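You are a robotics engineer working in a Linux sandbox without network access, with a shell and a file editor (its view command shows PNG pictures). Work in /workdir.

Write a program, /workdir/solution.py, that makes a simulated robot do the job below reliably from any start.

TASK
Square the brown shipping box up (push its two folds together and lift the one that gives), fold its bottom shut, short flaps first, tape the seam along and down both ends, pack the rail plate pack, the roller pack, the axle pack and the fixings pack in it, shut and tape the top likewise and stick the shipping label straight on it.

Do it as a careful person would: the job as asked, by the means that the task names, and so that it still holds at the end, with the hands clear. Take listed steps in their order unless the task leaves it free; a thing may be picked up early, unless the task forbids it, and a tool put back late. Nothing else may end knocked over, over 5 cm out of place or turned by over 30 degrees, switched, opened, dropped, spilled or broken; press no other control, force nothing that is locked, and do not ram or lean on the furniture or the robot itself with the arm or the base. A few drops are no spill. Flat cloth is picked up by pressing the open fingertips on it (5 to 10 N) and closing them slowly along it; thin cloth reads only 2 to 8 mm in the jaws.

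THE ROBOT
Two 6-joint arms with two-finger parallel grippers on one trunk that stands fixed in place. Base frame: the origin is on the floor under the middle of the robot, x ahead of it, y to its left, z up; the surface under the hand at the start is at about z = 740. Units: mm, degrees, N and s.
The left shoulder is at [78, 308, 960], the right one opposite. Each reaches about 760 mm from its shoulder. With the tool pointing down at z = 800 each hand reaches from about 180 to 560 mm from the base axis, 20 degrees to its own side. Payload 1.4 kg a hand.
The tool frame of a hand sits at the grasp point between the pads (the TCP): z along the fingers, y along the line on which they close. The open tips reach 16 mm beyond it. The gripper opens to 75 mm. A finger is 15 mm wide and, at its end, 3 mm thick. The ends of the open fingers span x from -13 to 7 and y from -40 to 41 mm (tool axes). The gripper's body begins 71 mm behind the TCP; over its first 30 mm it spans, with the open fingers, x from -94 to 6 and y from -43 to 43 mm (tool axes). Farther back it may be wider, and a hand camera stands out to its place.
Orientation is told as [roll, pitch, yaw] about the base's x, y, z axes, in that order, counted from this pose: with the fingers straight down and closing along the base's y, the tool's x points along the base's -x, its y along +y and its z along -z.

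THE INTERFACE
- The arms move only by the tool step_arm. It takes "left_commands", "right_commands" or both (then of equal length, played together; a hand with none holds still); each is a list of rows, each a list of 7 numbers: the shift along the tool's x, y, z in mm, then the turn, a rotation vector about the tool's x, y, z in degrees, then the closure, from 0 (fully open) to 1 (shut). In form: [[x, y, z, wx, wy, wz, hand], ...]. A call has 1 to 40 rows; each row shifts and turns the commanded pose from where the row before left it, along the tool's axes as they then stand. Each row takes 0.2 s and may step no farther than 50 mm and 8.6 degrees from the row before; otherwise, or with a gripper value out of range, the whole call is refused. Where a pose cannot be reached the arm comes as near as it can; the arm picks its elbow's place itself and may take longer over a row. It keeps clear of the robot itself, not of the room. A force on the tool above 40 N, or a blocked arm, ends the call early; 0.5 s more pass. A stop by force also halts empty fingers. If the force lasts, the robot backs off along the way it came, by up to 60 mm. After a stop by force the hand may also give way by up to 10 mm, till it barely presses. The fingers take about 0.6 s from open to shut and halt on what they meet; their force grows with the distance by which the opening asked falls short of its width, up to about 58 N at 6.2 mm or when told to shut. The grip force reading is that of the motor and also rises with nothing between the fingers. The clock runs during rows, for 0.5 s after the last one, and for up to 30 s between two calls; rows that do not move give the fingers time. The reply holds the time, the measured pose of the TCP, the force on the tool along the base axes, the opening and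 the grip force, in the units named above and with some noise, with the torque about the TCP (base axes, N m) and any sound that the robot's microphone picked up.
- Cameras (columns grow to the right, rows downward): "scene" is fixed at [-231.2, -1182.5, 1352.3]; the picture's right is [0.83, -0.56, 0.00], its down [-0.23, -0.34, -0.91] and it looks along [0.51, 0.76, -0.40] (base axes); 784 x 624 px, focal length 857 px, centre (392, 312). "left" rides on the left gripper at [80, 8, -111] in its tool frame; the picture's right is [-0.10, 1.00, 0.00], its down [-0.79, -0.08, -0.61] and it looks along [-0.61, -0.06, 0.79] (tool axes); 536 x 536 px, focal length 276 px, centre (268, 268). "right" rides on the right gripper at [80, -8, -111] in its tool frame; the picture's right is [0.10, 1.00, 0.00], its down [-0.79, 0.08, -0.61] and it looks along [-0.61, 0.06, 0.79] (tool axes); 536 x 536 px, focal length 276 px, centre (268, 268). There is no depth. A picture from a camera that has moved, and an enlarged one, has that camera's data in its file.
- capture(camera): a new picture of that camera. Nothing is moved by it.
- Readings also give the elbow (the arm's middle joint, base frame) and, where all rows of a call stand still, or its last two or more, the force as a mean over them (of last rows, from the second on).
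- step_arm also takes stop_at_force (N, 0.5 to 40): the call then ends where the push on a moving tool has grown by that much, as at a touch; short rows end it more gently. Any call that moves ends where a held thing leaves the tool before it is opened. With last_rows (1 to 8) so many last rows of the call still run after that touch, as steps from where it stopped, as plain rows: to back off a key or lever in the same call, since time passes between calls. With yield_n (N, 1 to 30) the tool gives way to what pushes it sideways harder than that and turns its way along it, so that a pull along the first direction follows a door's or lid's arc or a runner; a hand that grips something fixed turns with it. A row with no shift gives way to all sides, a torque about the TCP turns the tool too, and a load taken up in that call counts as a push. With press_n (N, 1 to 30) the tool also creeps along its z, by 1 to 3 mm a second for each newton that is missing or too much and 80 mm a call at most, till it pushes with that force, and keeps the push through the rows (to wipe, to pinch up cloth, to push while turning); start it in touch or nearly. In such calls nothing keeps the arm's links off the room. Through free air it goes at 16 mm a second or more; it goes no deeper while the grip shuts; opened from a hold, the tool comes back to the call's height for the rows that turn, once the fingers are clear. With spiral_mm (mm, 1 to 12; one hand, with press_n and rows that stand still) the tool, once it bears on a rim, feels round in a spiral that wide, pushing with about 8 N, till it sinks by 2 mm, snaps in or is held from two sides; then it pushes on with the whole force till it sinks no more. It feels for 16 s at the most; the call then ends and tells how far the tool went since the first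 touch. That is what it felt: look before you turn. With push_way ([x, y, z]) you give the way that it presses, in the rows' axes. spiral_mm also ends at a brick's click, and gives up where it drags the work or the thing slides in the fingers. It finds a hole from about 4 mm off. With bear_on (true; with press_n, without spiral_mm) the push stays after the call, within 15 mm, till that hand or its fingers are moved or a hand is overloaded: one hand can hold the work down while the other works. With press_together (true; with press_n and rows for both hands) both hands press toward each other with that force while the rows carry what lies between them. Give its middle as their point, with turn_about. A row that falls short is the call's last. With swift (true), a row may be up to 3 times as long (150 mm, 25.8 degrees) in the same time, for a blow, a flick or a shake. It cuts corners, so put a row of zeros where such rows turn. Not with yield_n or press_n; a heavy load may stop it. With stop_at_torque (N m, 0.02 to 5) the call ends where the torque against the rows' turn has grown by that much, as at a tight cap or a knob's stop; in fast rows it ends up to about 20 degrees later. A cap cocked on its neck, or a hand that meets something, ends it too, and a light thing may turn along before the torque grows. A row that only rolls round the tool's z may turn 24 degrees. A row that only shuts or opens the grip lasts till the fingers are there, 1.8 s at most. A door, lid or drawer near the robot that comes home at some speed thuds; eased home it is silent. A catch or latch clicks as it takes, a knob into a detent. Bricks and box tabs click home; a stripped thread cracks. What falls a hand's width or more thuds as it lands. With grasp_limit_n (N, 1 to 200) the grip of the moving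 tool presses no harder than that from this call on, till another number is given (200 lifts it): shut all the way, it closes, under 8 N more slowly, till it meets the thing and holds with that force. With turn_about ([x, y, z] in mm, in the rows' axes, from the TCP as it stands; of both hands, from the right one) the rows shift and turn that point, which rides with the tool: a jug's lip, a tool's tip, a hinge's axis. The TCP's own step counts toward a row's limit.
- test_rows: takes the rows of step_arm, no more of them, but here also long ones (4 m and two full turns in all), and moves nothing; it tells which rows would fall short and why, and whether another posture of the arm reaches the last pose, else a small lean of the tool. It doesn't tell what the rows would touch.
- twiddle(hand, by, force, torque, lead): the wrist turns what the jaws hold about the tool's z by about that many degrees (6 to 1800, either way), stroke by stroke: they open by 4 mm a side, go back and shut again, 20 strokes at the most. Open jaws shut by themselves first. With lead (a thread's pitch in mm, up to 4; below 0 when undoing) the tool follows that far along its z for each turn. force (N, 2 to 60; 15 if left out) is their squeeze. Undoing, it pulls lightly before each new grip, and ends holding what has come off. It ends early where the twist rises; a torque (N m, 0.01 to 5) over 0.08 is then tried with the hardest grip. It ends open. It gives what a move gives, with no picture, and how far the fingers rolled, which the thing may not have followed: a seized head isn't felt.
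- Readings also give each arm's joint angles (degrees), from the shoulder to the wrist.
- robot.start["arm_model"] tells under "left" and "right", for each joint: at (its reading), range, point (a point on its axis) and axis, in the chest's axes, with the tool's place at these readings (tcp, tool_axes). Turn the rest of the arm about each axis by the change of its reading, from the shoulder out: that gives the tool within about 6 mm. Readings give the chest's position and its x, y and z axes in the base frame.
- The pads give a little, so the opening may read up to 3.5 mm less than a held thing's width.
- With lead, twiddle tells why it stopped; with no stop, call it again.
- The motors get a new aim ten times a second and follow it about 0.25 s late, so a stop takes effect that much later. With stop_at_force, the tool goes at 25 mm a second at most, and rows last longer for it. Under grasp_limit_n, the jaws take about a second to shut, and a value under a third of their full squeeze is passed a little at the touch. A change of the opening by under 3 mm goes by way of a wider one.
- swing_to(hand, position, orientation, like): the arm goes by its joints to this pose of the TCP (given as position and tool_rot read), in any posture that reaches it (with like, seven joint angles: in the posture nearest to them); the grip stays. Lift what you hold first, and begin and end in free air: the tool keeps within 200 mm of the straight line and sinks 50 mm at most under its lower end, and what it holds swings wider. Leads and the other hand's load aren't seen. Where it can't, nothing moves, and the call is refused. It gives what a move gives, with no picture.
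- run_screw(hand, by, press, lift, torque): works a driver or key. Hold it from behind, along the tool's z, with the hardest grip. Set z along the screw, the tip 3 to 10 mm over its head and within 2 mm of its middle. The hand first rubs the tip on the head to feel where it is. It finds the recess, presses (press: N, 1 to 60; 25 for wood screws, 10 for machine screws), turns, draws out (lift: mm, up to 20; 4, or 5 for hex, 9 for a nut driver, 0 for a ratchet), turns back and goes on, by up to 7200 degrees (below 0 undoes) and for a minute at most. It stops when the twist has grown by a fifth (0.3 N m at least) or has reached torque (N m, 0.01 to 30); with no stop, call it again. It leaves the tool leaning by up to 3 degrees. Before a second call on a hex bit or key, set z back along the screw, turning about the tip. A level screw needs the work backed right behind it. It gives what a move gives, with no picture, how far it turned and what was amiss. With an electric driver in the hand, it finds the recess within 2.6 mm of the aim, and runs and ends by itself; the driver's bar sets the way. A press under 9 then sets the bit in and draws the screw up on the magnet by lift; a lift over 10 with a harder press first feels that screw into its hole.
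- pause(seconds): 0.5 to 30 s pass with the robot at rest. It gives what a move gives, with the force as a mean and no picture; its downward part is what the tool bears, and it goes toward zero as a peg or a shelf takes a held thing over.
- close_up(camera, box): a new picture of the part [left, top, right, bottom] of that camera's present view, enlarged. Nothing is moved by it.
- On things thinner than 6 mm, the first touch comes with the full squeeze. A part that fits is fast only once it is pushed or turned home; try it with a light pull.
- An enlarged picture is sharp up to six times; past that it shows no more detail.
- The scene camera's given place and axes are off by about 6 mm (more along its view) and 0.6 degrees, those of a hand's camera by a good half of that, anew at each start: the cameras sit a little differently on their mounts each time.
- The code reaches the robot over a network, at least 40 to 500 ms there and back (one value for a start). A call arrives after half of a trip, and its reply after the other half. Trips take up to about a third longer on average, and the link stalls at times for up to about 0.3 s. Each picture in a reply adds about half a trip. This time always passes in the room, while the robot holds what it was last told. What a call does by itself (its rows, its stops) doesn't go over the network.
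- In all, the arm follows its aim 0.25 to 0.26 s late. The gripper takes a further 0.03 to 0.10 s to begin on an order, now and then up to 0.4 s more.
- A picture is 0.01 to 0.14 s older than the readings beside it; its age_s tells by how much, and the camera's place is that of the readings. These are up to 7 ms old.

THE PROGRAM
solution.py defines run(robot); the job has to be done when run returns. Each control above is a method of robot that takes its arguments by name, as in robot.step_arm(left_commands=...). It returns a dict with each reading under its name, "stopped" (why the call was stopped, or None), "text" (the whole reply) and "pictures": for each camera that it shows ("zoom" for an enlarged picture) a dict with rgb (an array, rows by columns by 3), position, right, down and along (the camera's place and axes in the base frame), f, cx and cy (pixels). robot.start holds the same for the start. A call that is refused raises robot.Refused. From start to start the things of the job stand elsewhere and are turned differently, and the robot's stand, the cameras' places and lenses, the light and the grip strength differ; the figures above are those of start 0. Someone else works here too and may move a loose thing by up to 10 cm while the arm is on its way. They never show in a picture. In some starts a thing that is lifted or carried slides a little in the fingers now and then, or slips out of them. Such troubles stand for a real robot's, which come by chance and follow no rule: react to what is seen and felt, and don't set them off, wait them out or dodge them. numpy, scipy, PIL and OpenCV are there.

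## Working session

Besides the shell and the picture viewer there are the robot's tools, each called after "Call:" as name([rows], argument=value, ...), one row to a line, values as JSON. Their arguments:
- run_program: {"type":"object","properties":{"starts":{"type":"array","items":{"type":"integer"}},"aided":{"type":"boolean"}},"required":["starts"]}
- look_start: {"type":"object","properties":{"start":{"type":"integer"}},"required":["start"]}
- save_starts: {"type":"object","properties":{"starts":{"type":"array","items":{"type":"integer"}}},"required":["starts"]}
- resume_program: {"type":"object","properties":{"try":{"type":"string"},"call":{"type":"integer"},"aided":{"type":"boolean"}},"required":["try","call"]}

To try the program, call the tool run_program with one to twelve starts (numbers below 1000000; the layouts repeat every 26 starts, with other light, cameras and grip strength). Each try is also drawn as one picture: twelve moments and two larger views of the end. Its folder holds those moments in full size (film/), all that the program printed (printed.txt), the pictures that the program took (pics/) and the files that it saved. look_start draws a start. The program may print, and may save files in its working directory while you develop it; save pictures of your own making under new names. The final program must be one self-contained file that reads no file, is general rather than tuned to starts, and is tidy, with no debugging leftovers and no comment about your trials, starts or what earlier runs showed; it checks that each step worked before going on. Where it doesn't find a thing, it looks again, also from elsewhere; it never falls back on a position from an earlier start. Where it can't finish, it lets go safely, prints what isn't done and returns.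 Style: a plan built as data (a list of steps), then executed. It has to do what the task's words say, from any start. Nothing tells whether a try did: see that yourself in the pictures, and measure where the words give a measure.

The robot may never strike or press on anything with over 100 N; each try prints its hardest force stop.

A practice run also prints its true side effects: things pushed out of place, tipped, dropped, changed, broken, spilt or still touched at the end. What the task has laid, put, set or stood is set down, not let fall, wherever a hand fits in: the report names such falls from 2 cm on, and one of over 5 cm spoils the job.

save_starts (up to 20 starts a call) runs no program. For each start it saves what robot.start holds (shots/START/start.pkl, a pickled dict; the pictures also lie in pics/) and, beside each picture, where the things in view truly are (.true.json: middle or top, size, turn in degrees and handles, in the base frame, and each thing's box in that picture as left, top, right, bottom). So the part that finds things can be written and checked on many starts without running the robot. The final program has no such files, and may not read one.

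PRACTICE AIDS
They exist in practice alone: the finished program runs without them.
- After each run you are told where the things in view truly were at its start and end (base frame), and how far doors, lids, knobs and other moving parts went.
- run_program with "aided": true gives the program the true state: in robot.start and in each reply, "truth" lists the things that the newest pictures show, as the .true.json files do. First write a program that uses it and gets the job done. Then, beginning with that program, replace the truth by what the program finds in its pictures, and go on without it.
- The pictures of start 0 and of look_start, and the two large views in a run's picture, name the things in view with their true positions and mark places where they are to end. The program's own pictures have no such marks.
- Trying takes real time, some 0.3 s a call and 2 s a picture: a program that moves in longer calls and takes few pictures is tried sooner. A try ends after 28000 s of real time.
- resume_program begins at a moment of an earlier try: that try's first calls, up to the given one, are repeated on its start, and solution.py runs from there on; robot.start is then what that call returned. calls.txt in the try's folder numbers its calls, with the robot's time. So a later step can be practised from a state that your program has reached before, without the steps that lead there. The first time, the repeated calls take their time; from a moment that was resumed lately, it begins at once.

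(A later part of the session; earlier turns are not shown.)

```bash
cd /workdir; cat src/m_flaps.py; cat src/d_things.py
```

```text
# ---------------------------------------------------------------- folding the flaps

FINGER_EDGES = [(vec(x, 3 * side, 16), vec(slope_x, slope_y * side, -1))
                for x, slope_x, slope_y in ((7, 0, 0.32), (-8, -0.6, 0.2)) for side in (1, -1)]
# Two leans and a roll, as a long flap begins to fold and as it ends; with other rolls its edge would catch in the fingers' hollow.
LONG_POSTURES = {"far": [(15, 39, 55), (-15, -4, 25), (-70, -42, -15), (20, 34, 50), (0, 11, 30), (-35, -12, 15)],
                 "near": [(-10, 10, 35), (10, 28, 45), (-115, -75, -48), (15, 25, 45), (20, 35, 45), (-10, 20, 50)]}
BRACE_POSTURES = {"far": [(15, 39, 60), (-25, -8, 20), (-70, -30, 15)], "near": [(-10, 15, 50), (40, 52, 65), (-90, 0, 90)]}
# How far the fingertips reach past an edge; braced lower down, the empty box would tip.
PUSH_DEPTHS, BRACE_DEPTHS = {"far": 20.0, "near": 18.0}, {"far": 8.0, "near": 14.0}
BRACE_SLACKS = {"far": 7.0, "near": 0.0}  # how much slimmer than their outline the fingertips are where they meet each wall
FOLDING_DRIFTS = {"bottom": 15.0, "top": 0.0}  # how far the box gives way as a near flap is folded


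def divider(box, at=0.0, above=0.0):
    """An imagined wall across the top of the box that keeps two hands apart."""
    return block(box.frame, (at - 3, -200, box.top + above), (at + 3, 200, box.top + 200))


def on_flap(rig, box, arm, name):
    """How far a flap is folded, to judge by the fingertips on it, and how far they are from its crease."""
    out, _, up = apply(inverse(box.flap(name, 0)), rig.tip(arm))
    return heading((up, -out)) + heading((math.hypot(out, up), 7)), math.hypot(out, up)


def spread_long_flaps(job):
    """Bends both long flaps outward, against each other, so that the short ones can pass between them."""
    rig, box = job.rig, job.scene.box

    def inside(arm, out, up, force, *lean):
        tool = box.frame @ tip_at((18 * arm.outward, -out * arm.outward, box.top + up), pointing(*arm.outward * vec(*lean)))
        return arm.pressing(tool, -force * arm.outward * box.frame[:3, 1])

    blocks, leans = job.scene.blocks("box") + box.blocks(far=-15, near=-15) + [divider(box)], {}
    for arm in rig.arms:
        leans[arm] = choose(arm, lambda *lean: [(inside(arm, *stage, 0, *lean), blocks) for stage in ((52, 105), (52, 62), (100, 58))], [(-50, -35, -20), (-20, 0, 10), (60, 88, 110)])
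        rig.travel(arm, inside(arm, 52, 105, 0, *leans[arm]), job.scene.blocks(), 0)
    for stages in ([(52, 62, 0), (82, 62, 0), (100, 58, 3.5)], [(70, 62, 0), (60, 110, 0)]):
        rig.move({arm: [inside(arm, *stage, *leans[arm]) for stage in stages] for arm in rig.arms}, speed=60, rest=6)


def short_flap_pose(box, arm, angle, away, early, late, lean_y, roll, aside):
    flap = box.flap(arm.side, angle)
    axes = box.frame[:3, :3] @ pointing(-arm.outward * ramp(angle, (0, 120), (early, late)), lean_y, roll * arm.outward)
    return touching(apply(flap, (CARD + away, aside, ramp(angle, (0, 60, 140), (58, 62, 70)))), flap[:3, 0], axes)


def fold_short_flaps(job):
    """Bends both short flaps deep into the box, against each other, so that they come to rest level."""
    rig, box = job.rig, job.scene.box
    blocks, postures = job.scene.blocks("box") + [divider(box)], {}
    for arm in rig.arms:
        checks = [(angle, away, blocks + box.blocks(**{arm.side: angle})) for angle, away in ((140, 0), (90, 0), (0, 0), (0, 35))]
        postures[arm] = choose(arm, lambda *posture: [(short_flap_pose(box, arm, angle, away, *posture), near) for angle, away, near in checks],
                               [(30, 40, 55), (18, 26, 36), (-8, 5, 20), (45, 85, 100), (-25, 0, 25)])
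        rig.travel(arm, short_flap_pose(box, arm, 0, 35, *postures[arm]), job.scene.blocks(), 0)
    box = expect_box(job)

    def bend(stages):
        rig.move({arm: [arm.pressing(short_flap_pose(box, arm, angle, away, *postures[arm]), -force * box.flap(arm.side, angle)[:3, 0])
                        for angle, away, force in stages] for arm in rig.arms}, rest=1)

    def reached():
        return min((on_flap(rig, box, arm, arm.side)[0], arm.outward) for arm in rig.arms)

    bend([(angle, 0, angle * 0.06) for angle in range(0, 41, 10)])
    if reached()[0] < 15:
        bend([(0, 0, 0), (0, 35, 0)])
        spread_long_flaps(job)
        raise Trouble("a short flap is held back")
    bend([(angle, 0, ramp(angle, (90, 110), (2.4, 3.5))) for angle in range(50, 141, 10)])
    bend([(140, 0, 6)])
    rig.wait(12)
    deepest, end = reached()
    bend([(120, 0, 0), (100, 0, 0), (80, 0, 0), (60, 0, 0), (40, 40, 0)])
    box.upper.update(left=SHORT_REST, right=SHORT_REST)
    box.skew = 0.0
    see_box(job)
    if deepest < 120:
        if box.turns == 3 and deepest > 95:
            make_way(job, rig.left)
            shift_in_box(job, "fixings" if deepest < 114 else "axle", -5 * end)
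        raise Trouble("a short flap has not gone down far enough")


def long_flap_pose(box, arm, name, angle, away, depth, *posture):
    """The pose in which the side of the fingers bears on a long flap's edge, and the way in which they push it."""
    early, late = np.reshape(posture, (2, 3))
    lean_x, lean_y, roll = early + ramp(angle, (15, 90), (0, 1)) * (late - early * (1, 1, 0))
    axes = box.frame[:3, :3] @ pointing(-arm.outward * lean_x, lean_y, roll)
    wall, flap = box.flap(name, 0)[:3, :3], box.flap(name, angle)
    slope = max(angle, *(heading((wall.T @ axes @ way)[::-2] * (1, -1)) for _, way in FINGER_EDGES))
    normal = wall @ vec(cos(slope), 0, sin(slope))
    corner = min((corner for corner, _ in FINGER_EDGES), key=lambda corner: normal @ axes @ corner)
    edge = apply(flap, (CARD, 0, FLAP)) - 20 * box.frame[:3, 0]
    return tip_at(edge + wall @ vec(sin(slope), 0, -cos(slope)) * depth + away * normal, axes, corner), -normal


def unless_too_steep(tool, push):
    """Sinks a pose, so that it will not be chosen, if the fingers would ride up over an upright edge in it."""
    excess = max(0.0, -push[2] - sin(32))
    return shifted(tool, -EZ * (200 * excess + 20 * (excess > 0)))


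def plan_long_flap(job, arm, name):
    box, blocks = job.scene.box, job.scene.blocks("box")
    checks = [(angle, away, depth, blocks + box.blocks(**{name: angle}))
              for angle, away, depth in ((0, 0, 20), (90, 0, 20), (0, 25, 20), (15, 0, 36), (50, 0, 20))]

    def cases(*posture):
        for angle, away, depth, near in checks:
            tool, push = long_flap_pose(box, arm, name, angle, away, depth, *posture)
            yield tool if angle else unless_too_steep(tool, push), near

    posture = choose(arm, cases, LONG_POSTURES[name], tries=200)
    return lambda angle, away=0, depth=20: long_flap_pose(job.scene.box, arm, name, angle, away, depth, *posture)


def plan_bracing(job, arm, wall, others):
    """As for a long flap, but with the fingers on the upper edge of the wall under it."""

    def bracing(away, *lean):
        tool, push = long_flap_pose(job.scene.box, arm, wall, 0, away, BRACE_DEPTHS[wall], *lean, *lean)
        return shifted(tool, -FLAP * EZ), push

    blocks = job.scene.blocks()
    posture = choose(arm, lambda *lean: [(unless_too_steep(*bracing(away, *lean)), blocks, others) for away in (0, 30)], BRACE_POSTURES[wall])
    return lambda away: bracing(away - BRACE_SLACKS[wall] * (away == 0), *posture)


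def push_long_flap(job, arm, name, way, rest, toward):
    """Folds a long flap with no more force than it takes. The other hand meets that force, and feels where the box is."""
    rig, box = job.rig, job.scene.box
    other, frame, force, angle = rig.other(arm), box.frame, 3.5, ramp(box.upper[name], (10, 50), (0, 40))
    depth, box.upper[name] = PUSH_DEPTHS[name] + angle / 6, max(box.upper[name], LONG_REST / 2)
    rig.move({arm: [way(angle, 15, depth)[0], way(angle, 0, depth)[0]], other: rest}, speed=70, rest=1)
    for _ in range(20):
        push = way(min(angle + 6, 90))[1] * force
        rig.move({arm: arm.pressing(way(min(angle + ramp(force, (7, 10), (12, 5)), 92), 0, depth)[0], push),
                  other: other.pressing(rest, toward * norm(level(push)) / norm(level(toward)))}, speed=70, rest=1)
        box.frame = shifted(frame, frame[:3, 1] * (toward @ (rig.tip(other) - apply(rest, TIP))) / (toward @ frame[:3, 1]))
        before, (angle, radius) = angle, on_flap(rig, box, arm, name)
        force = min(16.0 if angle - before < 22 else 4.5, max(2.5, force + ramp(angle - before, (2, 10, 14, 22), (1.8, 0, 0, -1.8))))
        depth = max(12.0, depth - max(0.0, 56 - radius) / 2)
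        if not 36 < radius < FLAP or angle > 105:
            break
        if angle > 84:
            return
    rig.move({arm: [rig.at(arm), shifted(rig.at(arm), (TABLE + box.top + FLAP + 10 - rig.tip(arm)[2]) * EZ)], other: rest})
    raise Trouble("the %s flap does not fold" % name)


def fold_long_flap(job, name):
    """One hand folds a long flap and holds it down till its crease has set, while the other backs the opposite wall."""
    rig, scene = job.rig, job.scene
    arm, other, wall = (*rig.arms, "near") if name == "far" else (*rig.arms[::-1], "far")
    way = plan_long_flap(job, arm, name)
    bracing = plan_bracing(job, other, wall, np.vstack([arm.shape(way(angle)[0], 0)[0] for angle in (0, 50, 90)]))
    rig.travel(other, bracing(30)[0], scene.blocks(), 0)
    rig.travel(arm, way(0, 25)[0], scene.blocks(), 0)
    box = expect_box(job)
    push_long_flap(job, arm, name, way, *bracing(0))
    rig.move({arm: arm.pressing(way(90, 0, 22)[0], -10 * EZ), other: bracing(0)[0]})
    rig.wait(15)
    rig.move({arm: [way(angle, away, 22)[0] for angle, away in ((70, 0), (50, 0), (45, 30))], other: bracing(30)[0]}, rest=2)
    scene.doubts = [box.moved(box.frame)]
    box.upper[name] = LONG_REST
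    if see_box(job).upper[name] < 40:
        raise Trouble("the %s flap springs back too far" % name)


# ---------------------------------------------------------------- the things

CARD, FLAP = 3.5, 85.0
HALF_LENGTH, HALF_WIDTH, HALF_DEPTH = 120.0, 85.0, 50.7  # from the box's middle to its creases
END_WALL = HALF_LENGTH + CARD
# A flap: the way its wall faces, that wall's distance from the middle, half the flap's width, and how much lower it is creased.
FLAPS = {"left": (180, HALF_LENGTH, 82, CARD), "right": (0, HALF_LENGTH, 82, CARD),
         "far": (90, HALF_WIDTH, 117, 0), "near": (-90, HALF_WIDTH, 117, 0)}
SHORT_REST, LONG_REST = 90.0, 53.0  # where creased flaps spring back to
FOLDS = [(0, 0, 0), (SHORT_REST, 0, 0), (SHORT_REST, LONG_REST, 0), (SHORT_REST, LONG_REST, LONG_REST), (SHORT_REST, 90, 90)]
FLAT_ENDS = (-HALF_LENGTH - 2, HALF_LENGTH + 2 * HALF_WIDTH)
PACKS = {"rail plate": vec(155, 43, 28), "roller": vec(82, 44, 30), "axle": vec(74, 40, 22), "fixings": vec(70, 46, 34)}
LABEL, LABEL_HEIGHT = vec(114, 76), 75.0
GUN_HEIGHT, HUB = 29.0, vec(-103, 62, 25)
GUN_OVER = pose((0, 72, 0), turn(EX, 180))  # half a turn about its handle
GUN_BALLS = np.array([(0, 0, 15, 13), (0, 0, -15, 13), (-35, 15, 0, 28), (-80, 60, 0, 32), (-104, 85, 0, 32),
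                      (-128, 60, 0, 32), (-104, 35, 0, 32), (-230, 36, 0, 18), (-275, 36, 0, 18)], float)


def face_up(frame):
    return frame[2, 2] > 0.5


class Box:
    """The box. Its frame lies on the table under its middle, x along it to the right and y away from the robot.

    Turns counts how often it has been rolled away from the robot by a quarter turn. The upper flaps are those on top or,
    while it lies on a wall, those toward the robot; 0 is open and 90 shut. Skew is how far its walls fall short of square.
    """

    def __init__(self, frame, turns=0, upper=None, lower=None, skew=0.0):
        self.frame, self.turns, self.lying, self.skew = frame, turns, turns % 2 == 0, skew
        self.upper, self.lower = dict(upper or dict.fromkeys(FLAPS, 0.0)), dict(lower or dict.fromkeys(FLAPS, 0.0))

    def moved(self, frame, tumbled=False):
        if tumbled and not self.lying:
            return Box(frame, self.turns + 1, self.lower, self.upper, -self.skew)
        return Box(frame, self.turns + tumbled, self.upper, self.lower, self.skew)

    def folded(self, short, far, near):
        return Box(self.frame, self.turns, dict(left=short, right=short, far=far, near=near), self.lower, self.skew)

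    @property
    def height(self):
        return HALF_WIDTH * cos(self.skew) + CARD if self.lying else HALF_DEPTH + (1.5 if self.lower["near"] > 45 else FLAP)

    @property
    def top(self):
        return self.height + HALF_DEPTH + CARD

    @property
    def middle(self):
        return self.frame @ pose(self.height * EZ, turn(EX, 90 * self.lying))

    @property
    def base(self):
        """The frame under the wall on which it lies."""
        return self.frame @ pose(-HALF_WIDTH * sin(self.skew) * EX)

    def flap(self, name, angle, lower=False):
        """The frame of a flap: on its crease, with x out of its outer face and z toward its edge."""
        facing, distance, _, drop = FLAPS[name]
        end = self.middle @ pose(rot=turn(EX, 180 * lower)) @ pose((HALF_DEPTH - drop) * EZ, turn(EZ, facing))
        skewed = turn(EZ, self.skew if lower else -self.skew)
        return end @ (pose(distance * EX, skewed) if drop else pose(distance * skewed @ EX)) @ pose(rot=turn(EY, -angle))

    def blocks(self, **angles):
        blocks = []
        for name, (_, _, half, drop) in FLAPS.items():
            blocks.append(block(self.flap(name, 0), (0, -half - 3, drop - 2 * HALF_DEPTH), (CARD, half + 3, drop)))
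            for frame in (self.flap(name, angles.get(name, self.upper[name])), self.flap(name, self.lower[name], lower=True)):
                blocks.append(block(frame, (0, -half, 0), (CARD, half, FLAP)))
        return blocks

    def hull(self):
        """Balls of no size all over it, in the frame of its middle."""
        local = apply(inverse(self.middle), np.vstack(corners(self.blocks())))
        return speckle(block(np.eye(4), local.min(axis=0), local.max(axis=0)))


def tube(base, angle):
    """The box lying on a wall, with its short walls raised by an angle."""
    return Box(base @ pose(HALF_WIDTH * cos(angle) * EX), skew=90 - max(angle, 2))


class Scene:
    """Where the things were last seen or put.

    Doubts are other states in which the box may have been left; handled packs have been gripped since they were last seen.
    A pack's frame is its middle, with x along it; the gun's is its roller, with x toward the nose and y toward the blade;
    the feeder's lies under its label, with x along that; the instruction board's is the middle of its foot.
    """

    def __init__(self):
        self.front_edge = self.left_edge = self.box = self.box_home = self.gun = self.gun_home = self.feeder = self.board = None
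        self.packs, self.doubts, self.handled = {}, [], set()

    @property
    def table(self):
        """Which part of a map is the table."""
        return (MAP_X > self.front_edge) & (MAP_Y < self.left_edge)

    def fixtures(self):
        return [block(self.feeder, (-34, -60, 0), (86, 60, LABEL_HEIGHT)),
                block(self.board @ pose(rot=turn(EY, 27)), (-3, -215, -60), (170, 215, 305))]

    def blocks(self, *without):
        """What stands in the arms' way."""
        things = {"table": [TABLE_BLOCK], "fixtures": STAND_BLOCKS + self.fixtures(),
                  "label": [block(self.feeder, (*-LABEL / 2, 0), (*LABEL / 2, LABEL_HEIGHT + 1))],
                  **{name: [(frame, PACKS[name] / 2)] for name, frame in self.packs.items()}}
        if self.gun is not None:
            things["gun"] = [block(self.gun, (-160, -12, -GUN_HEIGHT), (12, 114, GUN_HEIGHT)), block(self.gun, (-290, 26, -16), (-160, 46, 16))]
        if self.box is not None:
            things["box"] = self.box.blocks()
        return [each for name, blocks in things.items() if name not in without for each in blocks]
```

```bash
cd /workdir; cat src/b_body.py | head -120; cat dev/mv.sh; cat dev/exp.sh; cat runs/084_start163/log.txt | tail -50
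```

```text
# ---------------------------------------------------------------- the arms
# Joints: base, shoulder, elbow, wrist pitch, wrist yaw, roll; both arms are counted in the same sense.

ARM_BASE = {"left": vec(60, 300, 960), "right": vec(60, -300, 960)}
SHOULDER_OUT, UPPER_ARM, FOREARM, FOREARM_RISE, WRIST_LINK = 20.0, 264.0, 245.0, 60.0, 74.0
WRIST_IN_TOOL = vec(-44.0, 0.0, -166.3)
TIP = vec(-1, 0, 16)
JOINT_LOW = vec(-148, -88, 31, -88, -88, -118)  # with a straighter elbow the force readings run wild
JOINT_HIGH = vec(148, 118, 175, 88, 88, 118)
JOINT_ZERO = vec(0, 0, 90, 0, 0, 0)
ARM_CHAIN = [(vec(0, 0, 0), EZ), (vec(SHOULDER_OUT, 0, 0), EY), (vec(0, 0, UPPER_ARM), EY),
             (vec(FOREARM, 0, FOREARM_RISE), EY), (vec(WRIST_LINK, 0, 0), EZ), (vec(0, 0, 0), EX)]
TOOL_ON_WRIST = pose((166.3, 0, -44.0), np.array([[0, 0, 1.0], [0, 1, 0], [-1, 0, 0]]))
GIVE = np.degrees(1 / vec(80, 80, 80, 10, 10, 10))  # degrees per N m by which a joint trails its command
MOST_LEAD = 88.0  # an arm that trails its command by much more counts as blocked
FLEX = vec(0, 0.09, 0.04, 0.85, 0.85, 0.85)  # degrees per N m by which a link bends, unseen by the readings
USUAL_ERRORS = vec(0, -0.4, 0.2, *np.zeros(7), -1, *np.zeros(7))

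# An arm is a set of balls: x, y, z in the tool frame, and radius.
FINGER_BALLS = np.array([(3, 1, 13, 3), (-6, 1, 13, 3), (2, 2, -5, 5), (-22, 2, -5, 5), (0, 6, -25, 8),
                         (-42, 5, -25, 8), (-3, 13, -46, 11), (-48, 13, -46, 11), (-86, 4, -46, 9)], float)
HAND_BALLS = np.array([(-44, 0, -90, 35), (-44, 0, -128, 33), (-44, 0, -166, 37), (-20, 35, -66, 16),
                       (-20, -35, -66, 16), (-68, 35, -66, 16), (-68, -35, -66, 16), (88, 0, -120, 19),
                       (55, 0, -110, 9), (20, 0, -100, 9)], float)
FINGER_COUNT = 2 * len(FINGER_BALLS)
HAND_COUNT = FINGER_COUNT + len(HAND_BALLS)
ARM_COUNT = HAND_COUNT + 13


def solve_joints(tool):
    """Joint angles for a tool pose, given from the arm's base, and how far the arm is from full stretch."""
    wrist = apply(tool, WRIST_IN_TOOL)
    base = heading(wrist)
    plane = turn(EZ, base)
    along = plane.T @ tool[:3, 2]
    yaw = math.degrees(math.asin(min(1.0, max(-1.0, along[1]))))
    dip = wrap(heading((along[0], -along[2])) - 45) + 45
    out = math.hypot(wrist[0], wrist[1]) - SHOULDER_OUT - WRIST_LINK * cos(dip)
    up = wrist[2] + WRIST_LINK * sin(dip)
    span, fore = math.hypot(out, up), math.hypot(FOREARM, FOREARM_RISE)
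    used = min(max(span, 20.0), UPPER_ARM + fore - 0.01)
    inner = math.degrees(math.acos((UPPER_ARM ** 2 + used ** 2 - fore ** 2) / (2 * UPPER_ARM * used)))
    shoulder = heading((up, out)) - inner
    fore_dip = heading((FOREARM, FOREARM_RISE)) - heading(vec(out, up) - UPPER_ARM * vec(sin(shoulder), cos(shoulder)))
    roll_frame = (plane @ turn(EY, dip) @ turn(EZ, yaw)).T @ tool[:3, 1]
    joints = vec(base, shoulder, 90 + fore_dip - shoulder, dip - fore_dip, yaw, heading(roll_frame[1:]))
    return joints, UPPER_ARM + fore - span


def chain(base, joints):
    """Tool pose, and a point and the direction of each joint's axis."""
    m, points, axes = base, [], []
    for (offset, axis), angle in zip(ARM_CHAIN, joints - JOINT_ZERO):
        m = m @ pose(offset, from_rotvec(axis * angle))
        points.append(m[:3, 3])
        axes.append(m[:3, :3] @ axis)
    return m @ TOOL_ON_WRIST, np.array(points), np.array(axes)


def torques(points, axes, at, force):
    """Torque (N m) about each joint of a force that acts at a point."""
    return np.sum(np.cross(at - points, force) * axes, axis=1) / 1000


def sag(joints):
    """How far the links bend under their own weight."""
    tool, points, axes = chain(np.eye(4), joints)
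    masses = [(6, 7, apply(tool, (-38, 0, -95))), (4, 4, points[4]), (3, 6.5, points[3]), (2, 11.5, points[2])]
    total = np.zeros(6)
    for count, weight, at in masses:
        arm = at - points[:count]
        total[:count] += weight * (arm[:, 0] * axes[:count, 1] - arm[:, 1] * axes[:count, 0]) / 1000
    return FLEX * total


class Load:
    """What a hand holds. The grip is the tool's pose in the thing's frame, in which its centre and balls are given too."""

    def __init__(self, name=None, grip=np.eye(4), weight=0.0, centre=(0, 0, 0), balls=()):
        self.name, self.grip, self.weight = name, grip, weight
        self.centre, self.balls = apply(inverse(grip), centre), moved_balls(inverse(grip), np.reshape(balls, (-1, 4)))


class Arm:
    """One arm. Its errors are: six joint offsets, the shift and tilt of its base, and those of its camera."""

    def __init__(self, side, errors=USUAL_ERRORS, load=None):
        self.side, self.outward = side, -1.0 if side == "left" else 1.0
        self.opening, self.load = 75.0, load or Load()
        self.set_errors(errors)

    def set_errors(self, errors):
        self.errors = errors
        self.base = pose(ARM_BASE[self.side]) @ small_pose(errors[6:12])
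        self.stand = [(self.base @ shifted(frame, -ARM_BASE[self.side]), half) for frame, half in STAND_BLOCKS[:2]]

    def joints(self, tool):
        return solve_joints(inverse(self.base) @ tool)[0]

    def tool(self, joints):
        return chain(self.base, joints)[0]

    def unwound(self, tool):
        """A pose, rolled back a little if it takes the last joint too near its limit."""
        roll = self.joints(tool)[5] - self.errors[5]
        back = np.sign(roll) * ramp(abs(roll) - JOINT_HIGH[5], (-8, 12), (0, -20))
        return tool @ pose(WRIST_IN_TOOL, turn(EZ, back)) @ pose(-WRIST_IN_TOOL)

    def true_pose(self, read):
        joints = solve_joints(shifted(read, -ARM_BASE[self.side]))[0] + self.errors[:6]
        return self.tool(joints + sag(joints))

    def read_pose(self, true):
        joints = self.joints(true)
        return chain(pose(ARM_BASE[self.side]), np.clip(joints - sag(joints) - self.errors[:6], JOINT_LOW, JOINT_HIGH))[0]

    def strain(self, tool, force, at):
        """The joint angles at a pose, and their torques when a point of the tool exerts a force."""
        joints = self.joints(tool)
        _, points, axes = chain(self.base, joints)
#!/bin/bash
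# dev/mv.sh RUN T0 T1
awk -v a=$2 -v b=$3 '$1>=a && $1<=b' /workdir/runs/$1/moves.txt | cut -c1-${4:-170}
#!/bin/bash
# usage: dev/exp.sh [TRY TIME] < extra code   (when resuming: defines ST and prints the call number)
cd /workdir; cat > dev/cur_exp.py; ( cat src/[a-z]_*.py dev/lib3.py; [ -n "$1" ] && python3 dev/st.py $1 $2; cat dev/cur_exp.py ) > solution.py; python3 -c "import solution" && echo built
903   box 1 T3 381,-42,-89 s-2 0,0,0,0  q0.74/0.8 
903   lies axle NONE q0.00/15.0
903 !! Trouble: the axle pack is not in the box @centre_in_box
903 == let_go (1137)
903 == ease_off 0 (1137)
908 == look_again (1141)
908   box 3 T3 384,-39,-90 s-2 0,0,0,0  q0.29/3.0 
908 == see_gun (1145)
908   gun 3 572,-594,33  q0.98/2.3
908 == centre_in_box axle (1146)
914   box 1 T3 381,-43,-89 s-2 0,0,0,0  q0.75/0.8 
914   lies axle NONE q0.00/15.0
914 !! Trouble: the axle pack is not in the box @centre_in_box
914 == let_go (1150)
914 == ease_off 0 (1150)
920 == look_again (1153)
920   box 3 T3 384,-39,-90 s-2 0,0,0,0  q0.29/3.0 
920 == see_gun (1157)
920   gun 3 572,-594,33  q0.98/2.3
920 == centre_in_box axle (1159)
925   box 1 T3 381,-42,-89 s-2 0,0,0,0  q0.75/0.8 
925   lies axle NONE q0.00/15.0
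925 !! Trouble: the axle pack is not in the box @centre_in_box
925 == let_go (1163)
925 == ease_off 0 (1163)
931 == look_again (1167)
931   box 3 T3 384,-39,-90 s-2 0,0,0,0  q0.28/3.0 
931 == see_gun (1171)
931   gun 3 572,-594,33  q0.98/2.3
931 == centre_in_box axle (1172)
936   box 1 T3 381,-42,-89 s-2 0,0,0,0  q0.77/0.7 
936   lies axle NONE q0.00/15.0
936 !! Trouble: the axle pack is not in the box @centre_in_box
936 == let_go (1176)
936 == ease_off 0 (1176)
942 == look_again (1181)
942   box 3 T3 384,-39,-90 s-2 0,0,0,0  q0.29/3.0 
942 == see_gun (1184)
942   gun 3 573,-594,33  q0.98/2.3
942 == centre_in_box axle (1185)
947   box 1 T3 381,-42,-89 s-2 0,0,0,0  q0.72/0.8 
947   lies axle NONE q0.00/15.0
947 !! Trouble: the axle pack is not in the box @centre_in_box
947 == let_go (1190)
947 == ease_off 0 (1190)
953 == look_again (1193)
953   box 3 T3 384,-39,-90 s-2 0,0,0,0  q0.29/3.0 
953 == see_gun (1196)
953   gun 3 572,-594,33  q0.99/2.3
953 !! Not done: see that the axle pack lies right; put the fixings pack in; see that the fixings pack lies right; fold the top's short flaps; turn the box for shutting its top; fold the top's far long flap; fold the top's near long flap; tape the top; stick the label on; see that the label is straight; put the tape gun back; take the hands clear 
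```

```bash
cd /workdir; for r in runs/072_start* runs/078_start* runs/084_start*; do echo "$r: $(grep -E 'lies (rail|roller|axle|fixings)|shift_in' $r/log.txt | awk -v t="$(grep -m1 'put_in_box' $r/log.txt | cut -d' ' -f1)" '$1>=t' | sed -E 's/^[0-9]+ +//; s/ q[0-9.\/]+//; s/lies //; s/== shift_in_box [a-z ]+/SH/; s/\([0-9]+\)//' | tr '\n' '|' | tr -s ' ')"; done | cut -c6-330; grep -n "lies" dev/lib3.py
```

```text
072_start106: rail -1,1,-1|axle -2,1,-1|
072_start108: rail 1,2,0|axle -2,0,0|
072_start111: rail -2,5,-2|axle -5,3,0|axle 1,6,2|
072_start115: rail -3,1,0|axle -4,-2,-1|axle 0,3,0|
072_start120: rail -1,1,-1|axle -3,1,0|
072_start121: rail -2,-3,0|axle -2,-2,0|
072_start122: rail -4,3,1|axle -3,3,0|
072_start124: rail -3,3,0|axle -3,1,0|axle 3,5,2|
072_start125: rail -4,3,0|
072_start127: rail -5,2,-1|axle -3,1,-1|
072_start142: rail -2,-1,0|axle -2,0,0|
072_start145: 
078_start130: rail -2,1,0|axle -1,2,0|
078_start131: 
078_start133: rail -2,1,-1|axle 2,3,-1|
078_start135: rail -2,1,-1|axle -1,-1,0|
078_start136: rail -3,5,-1|axle -4,4,0|axle 2,5,1|
078_start138: rail 0,2,0|axle 2,1,1|
078_start139: rail -1,0,0|axle -1,-1,-1|
078_start140: rail -8,3,0|rail 1,4,-1|axle -3,-1,0|axle 2,5,0|
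078_start143: rail 14,2,-1|rail -1,1,-1|axle -1,-1,0|
078_start144: rail 0,1,0|axle 0,1,-1|
078_start149: rail -5,0,0|axle -4,0,0|axle 2,6,0|
078_start150: rail -3,0,-1|axle -1,-1,0|
084_start151: rail -10,8,0|rail -3,2,-1|axle -5,0,-1|axle 2,2,-1|
084_start152: rail 2,0,0|axle -1,-1,0|
084_start153: rail 1,-2,0|axle -1,0,-1|
084_start154: rail -5,3,-1|axle -4,2,-1|axle 2,5,-1|
084_start155: rail -1,1,0|axle -3,1,0|axle 2,5,0|
084_start157: rail 0,1,0|axle -3,0,0|
084_start158: rail 0,0,-1|axle 0,-1,0|
084_start160: rail 0,-1,-1|axle -2,1,-1|
084_start163: rail -7,1,-1|rail -2,-1,-3|axle -8,3,-1|axle NONE|axle NONE|axle NONE|axle NONE|axle NONE|axle NONE|
084_start171: rail 0,0,-1|axle -4,-2,0|axle -3,-12,-7|axle NONE|
084_start172: rail -2,1,-1|axle -3,3,-1|
084_start174: rail 2,2,0|axle 2,1,0|
125:        record('vision.pkl','fit_on_table',pics,colour,solids,guesses,*a); log('  lies',colour[:4],'NONE' if r is None else I(place_of(inverse(guesses[0])@r)),Q(),*(['true',np.round(place_of(inverse(true_middle())@true_frame(colour+' pack'))[:2]-STACKS[colour][:2],1)] if colour in STACKS and fresh(colour+' pack') and true_middle() is not None else []))
```

```bash
cd /workdir; sed -n 120,200p src/b_body.py; grep -n "def fit_on_table" -A28 src/*.py; grep -n "def peer" -A25 src/*.py
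```

```text
        _, points, axes = chain(self.base, joints)
        return joints, torques(points, axes, apply(tool, at), np.asarray(force, float))

    def pressing(self, tool, force, at=TIP):
        """The pose to ask for so that the soft arm, standing at the tool pose, exerts a force with one of its points."""
        joints, torque = self.strain(tool, force, at)
        lead = GIVE * torque
        return self.tool(joints + lead / max(1.0, gap(tool, self.tool(joints + lead))[0] / MOST_LEAD))

    def against_load(self, tool, give):
        """The pose that results where each joint yields to lifting the load by so many degrees per N m."""
        if not self.load.weight:
            return tool
        joints, torque = self.strain(tool, self.load.weight * EZ, self.load.centre)
        return self.tool(joints + give * torque)

    def shape(self, tool, opening=None):
        """The balls of the arm (fingers, hand, links, load), and the room left to its limits and to itself."""
        joints, slack = solve_joints(inverse(self.base) @ tool)
        _, points, axes = chain(self.base, joints)
        shoulder, elbow, pitch, wrist = points[1:5]
        finger = FINGER_BALLS + (0, (self.opening if opening is None else opening) / 2, 0, 0)
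        hand = np.vstack([np.stack([finger, finger * (1, -1, 1, 1)], axis=1).reshape(-1, 4), HAND_BALLS])
        bend = elbow + turn(axes[1], joints[1] + joints[2] - 90) @ EZ * FOREARM_RISE
        elbow_motor = bend + 26 * unit(pitch - bend) + 8 * unit(elbow - bend) - 37 * axes[1]
        links = [(*(wrist + 55 * axes[4]), 34), (*(wrist + 82 * axes[4]), 35), (*pitch, 42), (*elbow_motor, 41)]
        links += [(*(pitch + share * (bend - pitch)), 34) for share in (0.25, 0.5, 0.75, 1.0)]
        links += [(*(elbow + share * (shoulder - elbow)), radius)
                  for share, radius in ((0, 50), (0.3, 38), (0.55, 38), (0.8, 40), (1, 50))]
        balls = np.vstack([moved_balls(tool, hand), links, moved_balls(tool, self.load.balls)])
        carried = np.delete(balls, np.s_[HAND_COUNT:ARM_COUNT], axis=0)
        read = joints - self.errors[:6]
        spare = min(np.delete(read - JOINT_LOW, 2).min(), np.min(JOINT_HIGH - read), slack / 2 - 2, norm(level(wrist - points[0])) / 2 - 45,
                    between(carried, np.array(links[-4:])) - 10, clearances(balls[:HAND_COUNT + 3], self.stand).min() / 2 - 4)
        return balls, float(spare)


# ---------------------------------------------------------------- room
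# Everything that is not an arm is a block: a pose and three half sizes.

def moved_balls(frame, balls):
    return np.column_stack([apply(frame, balls[:, :3]), balls[:, 3]])


def between(some, others):
    """Room between two sets of balls."""
    return float(np.min(np.linalg.norm(some[:, None, :3] - others[:, :3], axis=2) - some[:, 3:] - others[:, 3]))


def block(frame, low, high):
    low, high = vec(*low), vec(*high)
    return frame @ pose((low + high) / 2), (high - low) / 2


def speckle(solid):
    """Balls of no size all over a block."""
    frame, half = solid
    grid = np.stack(np.meshgrid(*[np.linspace(-size, size, int(size / 13) + 2) for size in half], 0), axis=-1).reshape(-1, 4)
    return moved_balls(frame, grid[np.any(np.abs(grid[:, :3]) > half - 0.01, axis=1)])


def clearances(balls, blocks):
    """Room between each ball and the nearest block; below zero inside one."""
    if not blocks:
        return np.full(len(balls), 999.0)
    frames, halves = np.array([b[0] for b in blocks]), np.array([b[1] for b in blocks])
    beyond = np.abs((balls[None, :, :3] - frames[:, None, :3, 3]) @ frames[:, :3, :3]) - halves[:, None]
    return (np.linalg.norm(np.maximum(beyond, 0), axis=2) + np.minimum(beyond.max(axis=2), 0)).min(axis=0) - balls[:, 3]


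TABLE_BLOCK = block(np.eye(4), (-300, -1500, 0), (1500, 1500, TABLE))
STAND_BLOCKS = [block(np.eye(4), (-400, -450, 800), (160, 450, 862)), block(np.eye(4), (-400, -450, 0), (115, 450, 800)),
                block(np.eye(4), (-60, -35, 0), (15, 35, 1700))]


src/g_find.py:13:def fit_on_table(pictures, colour, solids, guesses, blocks, reaches=(14, 7, 4, 3), least=0.45):
src/g_find.py-14-    """Shifts and turns frames on their level till the solids in them fit the pictures.
src/g_find.py-15-
src/g_find.py-16-    Gives the best, with a liking for upright ones, or None if none fits."""
src/g_find.py-17-    best = None
src/g_find.py-18-    for guess in (guess for guess in guesses if guess is not None):
src/g_find.py-19-
src/g_find.py-20-        def placed(numbers, frame=guess):
src/g_find.py-21-            return pose(frame[:3, 3] + (*numbers[:2], 0), turn(EZ, numbers[2]) @ frame[:3, :3])
src/g_find.py-22-
src/g_find.py-23-        liking = 0.8 + 0.2 * abs(guess[2, 2])
src/g_find.py-24-        if least > 0.86 * liking:
src/g_find.py-25-            break
src/g_find.py-26-        numbers, borne, unsure = fit(pictures, colour, lambda numbers: [apply(placed(numbers), solid) for solid in solids],
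src/g_find.py-27-                                     (0, 0, 0), (15, 15, 15), reaches, blocks)
src/g_find.py-28-        if borne * liking > least and max(unsure) < 7:
src/g_find.py-29-            best, least = placed(numbers), borne * liking
src/g_find.py-30-    return best
src/g_find.py-31-
src/g_find.py-32-
src/g_find.py-33-def find_in_hand(picture, colour, solids, grip):
src/g_find.py-34-    """The tool's pose in the frame of what it holds, which may have slid or swung between the pads; None if that is not there."""
src/g_find.py-35-    tool = picture.camera @ inverse(MOUNTS[picture.arm.side] @ small_pose(picture.arm.errors[12:]))
src/g_find.py-36-
src/g_find.py-37-    def shape(six):
src/g_find.py-38-        return [apply(tool @ small_pose(six) @ inverse(grip), solid) for solid in solids]
src/g_find.py-39-
src/g_find.py-40-    fits = [fit([picture], colour, shape, (0, 0, 0, 0, swing, 0), (8, 1, 4, 1, 10, 1), (16, 8, 4, 3)) for swing in (0, -25, 25)]
src/g_find.py-41-    six, borne, _ = max(fits, key=lambda found: found[1] - abs(found[0][4]) / 300)
src/h_look.py:52:def peer(job, arm, point, way):
src/h_look.py-53-    """A picture of a point by an arm's camera, from as near to one direction as the arm can come."""
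src/h_look.py-54-    rig, blocks, chance = job.rig, job.scene.blocks(), np.random.default_rng(0)
src/h_look.py-55-    others = rig.other(arm).shape(rig.at(rig.other(arm)))[0]
src/h_look.py-56-    for spread in np.linspace(0, 0.6, 900):
src/h_look.py-57-        out = unit(unit(way) + chance.normal(0, spread, 3))
src/h_look.py-58-        tool = pose(point + chance.uniform(230, 360) * out, tool_axes(-out, chance.normal(size=3)) @ turn(EX, -22)) @ inverse(MOUNTS[arm.side])
src/h_look.py-59-        if rig.room(arm, tool, blocks, others) > 25:
src/h_look.py-60-            rig.travel(arm, tool, blocks)
src/h_look.py-61-            break
src/h_look.py-62-    return job.eyes.shoot(arm)
src/h_look.py-63-
src/h_look.py-64-
src/h_look.py-65-def close_look(job, blocks):
src/h_look.py-66-    return job.eyes.look(np.vstack([speckle(each) for each in blocks])[:, :3])
src/h_look.py-67-
src/h_look.py-68-
src/h_look.py-69-def see_pack(job, name, pictures=None, roam=True):
src/h_look.py-70-    scene = job.scene
src/h_look.py-71-    last = scene.packs.get(name, np.eye(4))
src/h_look.py-72-    found = seek(job, name + " pack", pictures or close_look(job, [(last, PACKS[name] / 2)]),
src/h_look.py-73-                 lambda pictures: find_pack(pictures, name, scene.blocks(name, "table", "label"), last, scene.table), roam)
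src/h_look.py-74-    scene.packs[name] = pose(found[:3, 3], turn(EZ, 180 * (found[:3, 0] @ last[:3, 0] < 0)) @ found[:3, :3])
src/h_look.py-75-    scene.handled.discard(name)
src/h_look.py-76-    return scene.packs[name]
src/h_look.py-77-
```

```bash
cd /workdir; for r in runs/072_start* runs/078_start* runs/084_start*; do echo "$r: $(grep -E 'lies (roll|fixi)|short flap has|shift_in' $r/log.txt | awk -v t="$(grep -m1 'put_in_box' $r/log.txt | cut -d' ' -f1)" '$1>=t' | sed -E 's/^[0-9]+ +//; s/ q[0-9.\/]+//; s/lies //; s/== shift_in_box [a-z ]+/SH/; s/\([0-9]+\)//' | tr '\n' '|' | tr -s ' ')"; done | cut -c6-230; dev/mv.sh 084_start163 855 903 150
```

```text
072_start106: roll -3,-1,-1|fixi -1,2,-1|
072_start108: roll -2,0,-1|fixi -2,3,0|fixi 1,5,0|
072_start111: roll -6,3,-1|fixi -1,6,-1|
072_start115: roll -5,0,-1|fixi -3,3,-1|fixi -1,4,0|
072_start120: roll -3,-1,0|fixi -4,2,-1|fixi 0,7,0|
072_start121: roll -2,-2,0|fixi -2,3,-2|
072_start122: roll 0,3,0|fixi -6,5,0|fixi 0,4,1|
072_start124: roll -4,1,-1|fixi -1,4,0|
072_start125: roll -1,-2,0|
072_start127: roll -3,1,-1|fixi -6,3,-1|fixi 1,5,-1|
072_start142: roll -3,-1,0|fixi 1,1,-1|
072_start145: 
078_start130: roll -2,1,0|fixi -2,1,-1|
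078_start131: 
078_start133: roll -4,0,-2|fixi 1,2,-2|
078_start135: roll -3,-1,0|fixi 0,0,0|
078_start136: roll -5,2,-1|fixi -3,4,-1|fixi -1,6,0|
078_start138: roll -1,1,-1|fixi 0,2,0|
078_start139: roll -3,0,-1|fixi 0,3,0|
078_start140: roll -4,1,-1|fixi -4,3,0|fixi 0,4,-1|
078_start143: roll -3,0,0|fixi -1,2,-1|
078_start144: roll -3,1,0|fixi -2,2,0|fixi -2,6,0|
078_start149: roll -4,1,0|fixi -4,3,-1|fixi 0,7,-1|
078_start150: roll -1,-2,0|fixi -1,-1,-1|
084_start151: roll -5,1,-1|fixi -7,5,-2|fixi 0,5,-1|
084_start152: roll -2,-2,0|fixi -3,0,0|fixi 1,5,0|
084_start153: roll 0,0,0|fixi -1,2,0|
084_start154: roll -5,2,-1|fixi -6,3,-1|fixi -1,5,-1|
084_start155: roll -4,1,0|fixi -3,4,-1|fixi -1,4,-1|
084_start157: roll -2,0,0|fixi -4,0,-1|fixi -1,6,0|
084_start158: roll -1,-1,0|fixi 0,2,0|
084_start160: roll -4,-1,-1|fixi -1,2,-1|
084_start163: roll -9,3,-2|roll -9,11,1|roll -2,5,-1|
084_start171: roll -1,-1,-1|fixi -3,-2,-1|fixi -3,-5,4|fixi -4,-3,0|
084_start172: roll -2,3,-1|fixi -1,4,-1|
084_start174: roll 1,1,0|fixi -1,2,-1|
857 put_in_bo L 14,-23,72 F-1,-2,-1 
858 release_p L 14,-24,54 F1,0,-1 
859 settle L 15,-27,52 F3,4,-1 
860 release_p L 15,-27,46 F0,0,2 
861 release_p L 14,-26,47 F4,3,4 
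863 jaws L 14,-28,43 F0,0,1 
865 leave_in_ L 15,-9,224 F4,4,3 
865 == centre_in_box axle (1099)
865   choose left 26 135,165,14,9
869 travel L 38,-35,243 F-1,0,-1 
869   box 1 T3 384,-41,-89 s-2 0,0,0,0  q0.75/0.8 
869   lies axle -8,3,-1 q0.90/2.0
869   choose left 11 5,15,-5,-7,5
873 travel L 14,-7,227 F5,3,3 
876 shift_in_ L 14,-24,61 F1,2,7 
879 grip L 18,-23,62 F1,1,7 
880 release_p L 19,-23,63 F-2,0,2 
881 settle L 20,-24,62 F-1,1,5 
882 release_p L 20,-24,61 F-1,0,9 
883 release_p L 21,-24,61 F-2,-1,10 
885 jaws L 26,-11,62 F-2,3,7 
887 leave_in_ L 23,-9,224 F0,-1,0 
887   choose left 23 135,165,14,8
891 travel L 38,-37,241 F1,1,-1 
891   box 1 T3 383,-41,-89 s-2 0,0,0,0  q0.74/0.8 
891   lies axle NONE q0.00/15.0
891 !! Trouble: the axle pack is not in the box @centre_in_box
891 == let_go (1124)
891 == ease_off 0 (1124)
892 ease_off L 39,-36,239 F0,0,0 R 176,-46,403 F1,0,1 
895 travel L -295,-14,344 F0,1,0 
897 travel R 397,-63,361 F-1,0,0 
897 == look_again (1129)
897   box 3 T3 385,-39,-90 s-2 0,0,0,0  q0.29/3.0 
897 == see_gun (1132)
897   gun 3 572,-594,33  q0.98/2.3
897 == centre_in_box axle (1133)
897   choose left 24 135,165,14,9
903 travel L 34,-31,250 F-2,-2,0 
903   box 1 T3 381,-42,-89 s-2 0,0,0,0  q0.74/0.8 
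903   lies axle NONE q0.00/15.0
903 !! Trouble: the axle pack is not in the box @centre_in_box
903 == let_go (1137)
903 == ease_off 0 (1137)
```

```bash
cd /workdir; for r in runs/084_start*; do echo "$r: $(grep '!! Trouble' $r/log.txt | sed -E 's/!! Trouble: //' | cut -c1-70 | tr '\n' '|')"; done | cut -c6-420; grep -n "def expect_box" -A14 src/h_look.py; grep -n "def see_box" -A24 src/h_look.py
```

```text
084_start151: 
084_start152: 
084_start153: 
084_start154: 592 the rail plate pack has turned in the fingers @put_in_box>check_pa|
084_start155: 
084_start157: 686 the roller pack is no longer where it was @put_in_box>take_pack|
084_start158: 
084_start160: 
084_start163: 471 the tape gun has turned in the fingers @tape_seam>roll_tape_on>che|891 the axle pack is not in the box @centre_in_box|903 the axle pack is not in the box @centre_in_box|914 the axle pack is not in the box @centre_in_box|925 the axle pack is not in the box @centre_in_box|936 the axle pack is not in the box @centre_in_box|947 the axle pack is not in the box @centre_in_box|
084_start171: 
084_start172: 678 the roller pack is no longer where it was @put_in_box>take_pack|
084_start174: 
94:def expect_box(job):
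95-    """Makes sure that the box still is as it was."""
96-    last, box = job.scene.box, see_box(job, roam=False)
97-    if strayed(last.frame, box.frame, 20, 7):
98-        raise Trouble("the box is no longer where it was")
99-    return box
100-
101-
102-def survey(job):
103-    """Looks at the table from many sides, which tells the errors of the arms and cameras and where everything is."""
104-    rig, eyes, scene = job.rig, job.eyes, job.scene
105-    for arm in rig.arms:
106-        rig.travel(arm, lookout(arm), UNSEEN, 0)
107-    pictures = [eyes.shoot()]
108-    for arm in rig.arms:
86:def see_box(job, pictures=None, roam=True):
87-    scene = job.scene
88-    scene.box = seek(job, "box", pictures or close_look(job, scene.box.blocks()),
89-                     lambda pictures: find_box(pictures, (scene.box, *scene.doubts), scene.blocks("box", "table")), roam)
90-    scene.doubts = []
91-    return scene.box
92-
93-
94-def expect_box(job):
95-    """Makes sure that the box still is as it was."""
96-    last, box = job.scene.box, see_box(job, roam=False)
97-    if strayed(last.frame, box.frame, 20, 7):
98-        raise Trouble("the box is no longer where it was")
99-    return box
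100-
101-
102-def survey(job):
103-    """Looks at the table from many sides, which tells the errors of the arms and cameras and where everything is."""
104-    rig, eyes, scene = job.rig, job.eyes, job.scene
105-    for arm in rig.arms:
106-        rig.travel(arm, lookout(arm), UNSEEN, 0)
107-    pictures = [eyes.shoot()]
108-    for arm in rig.arms:
109-        for joints in SURVEY[arm.side] + LOOKOUTS[arm.side][:1]:
110-            rig.travel(arm, arm.tool(vec(*joints)), UNSEEN)
```

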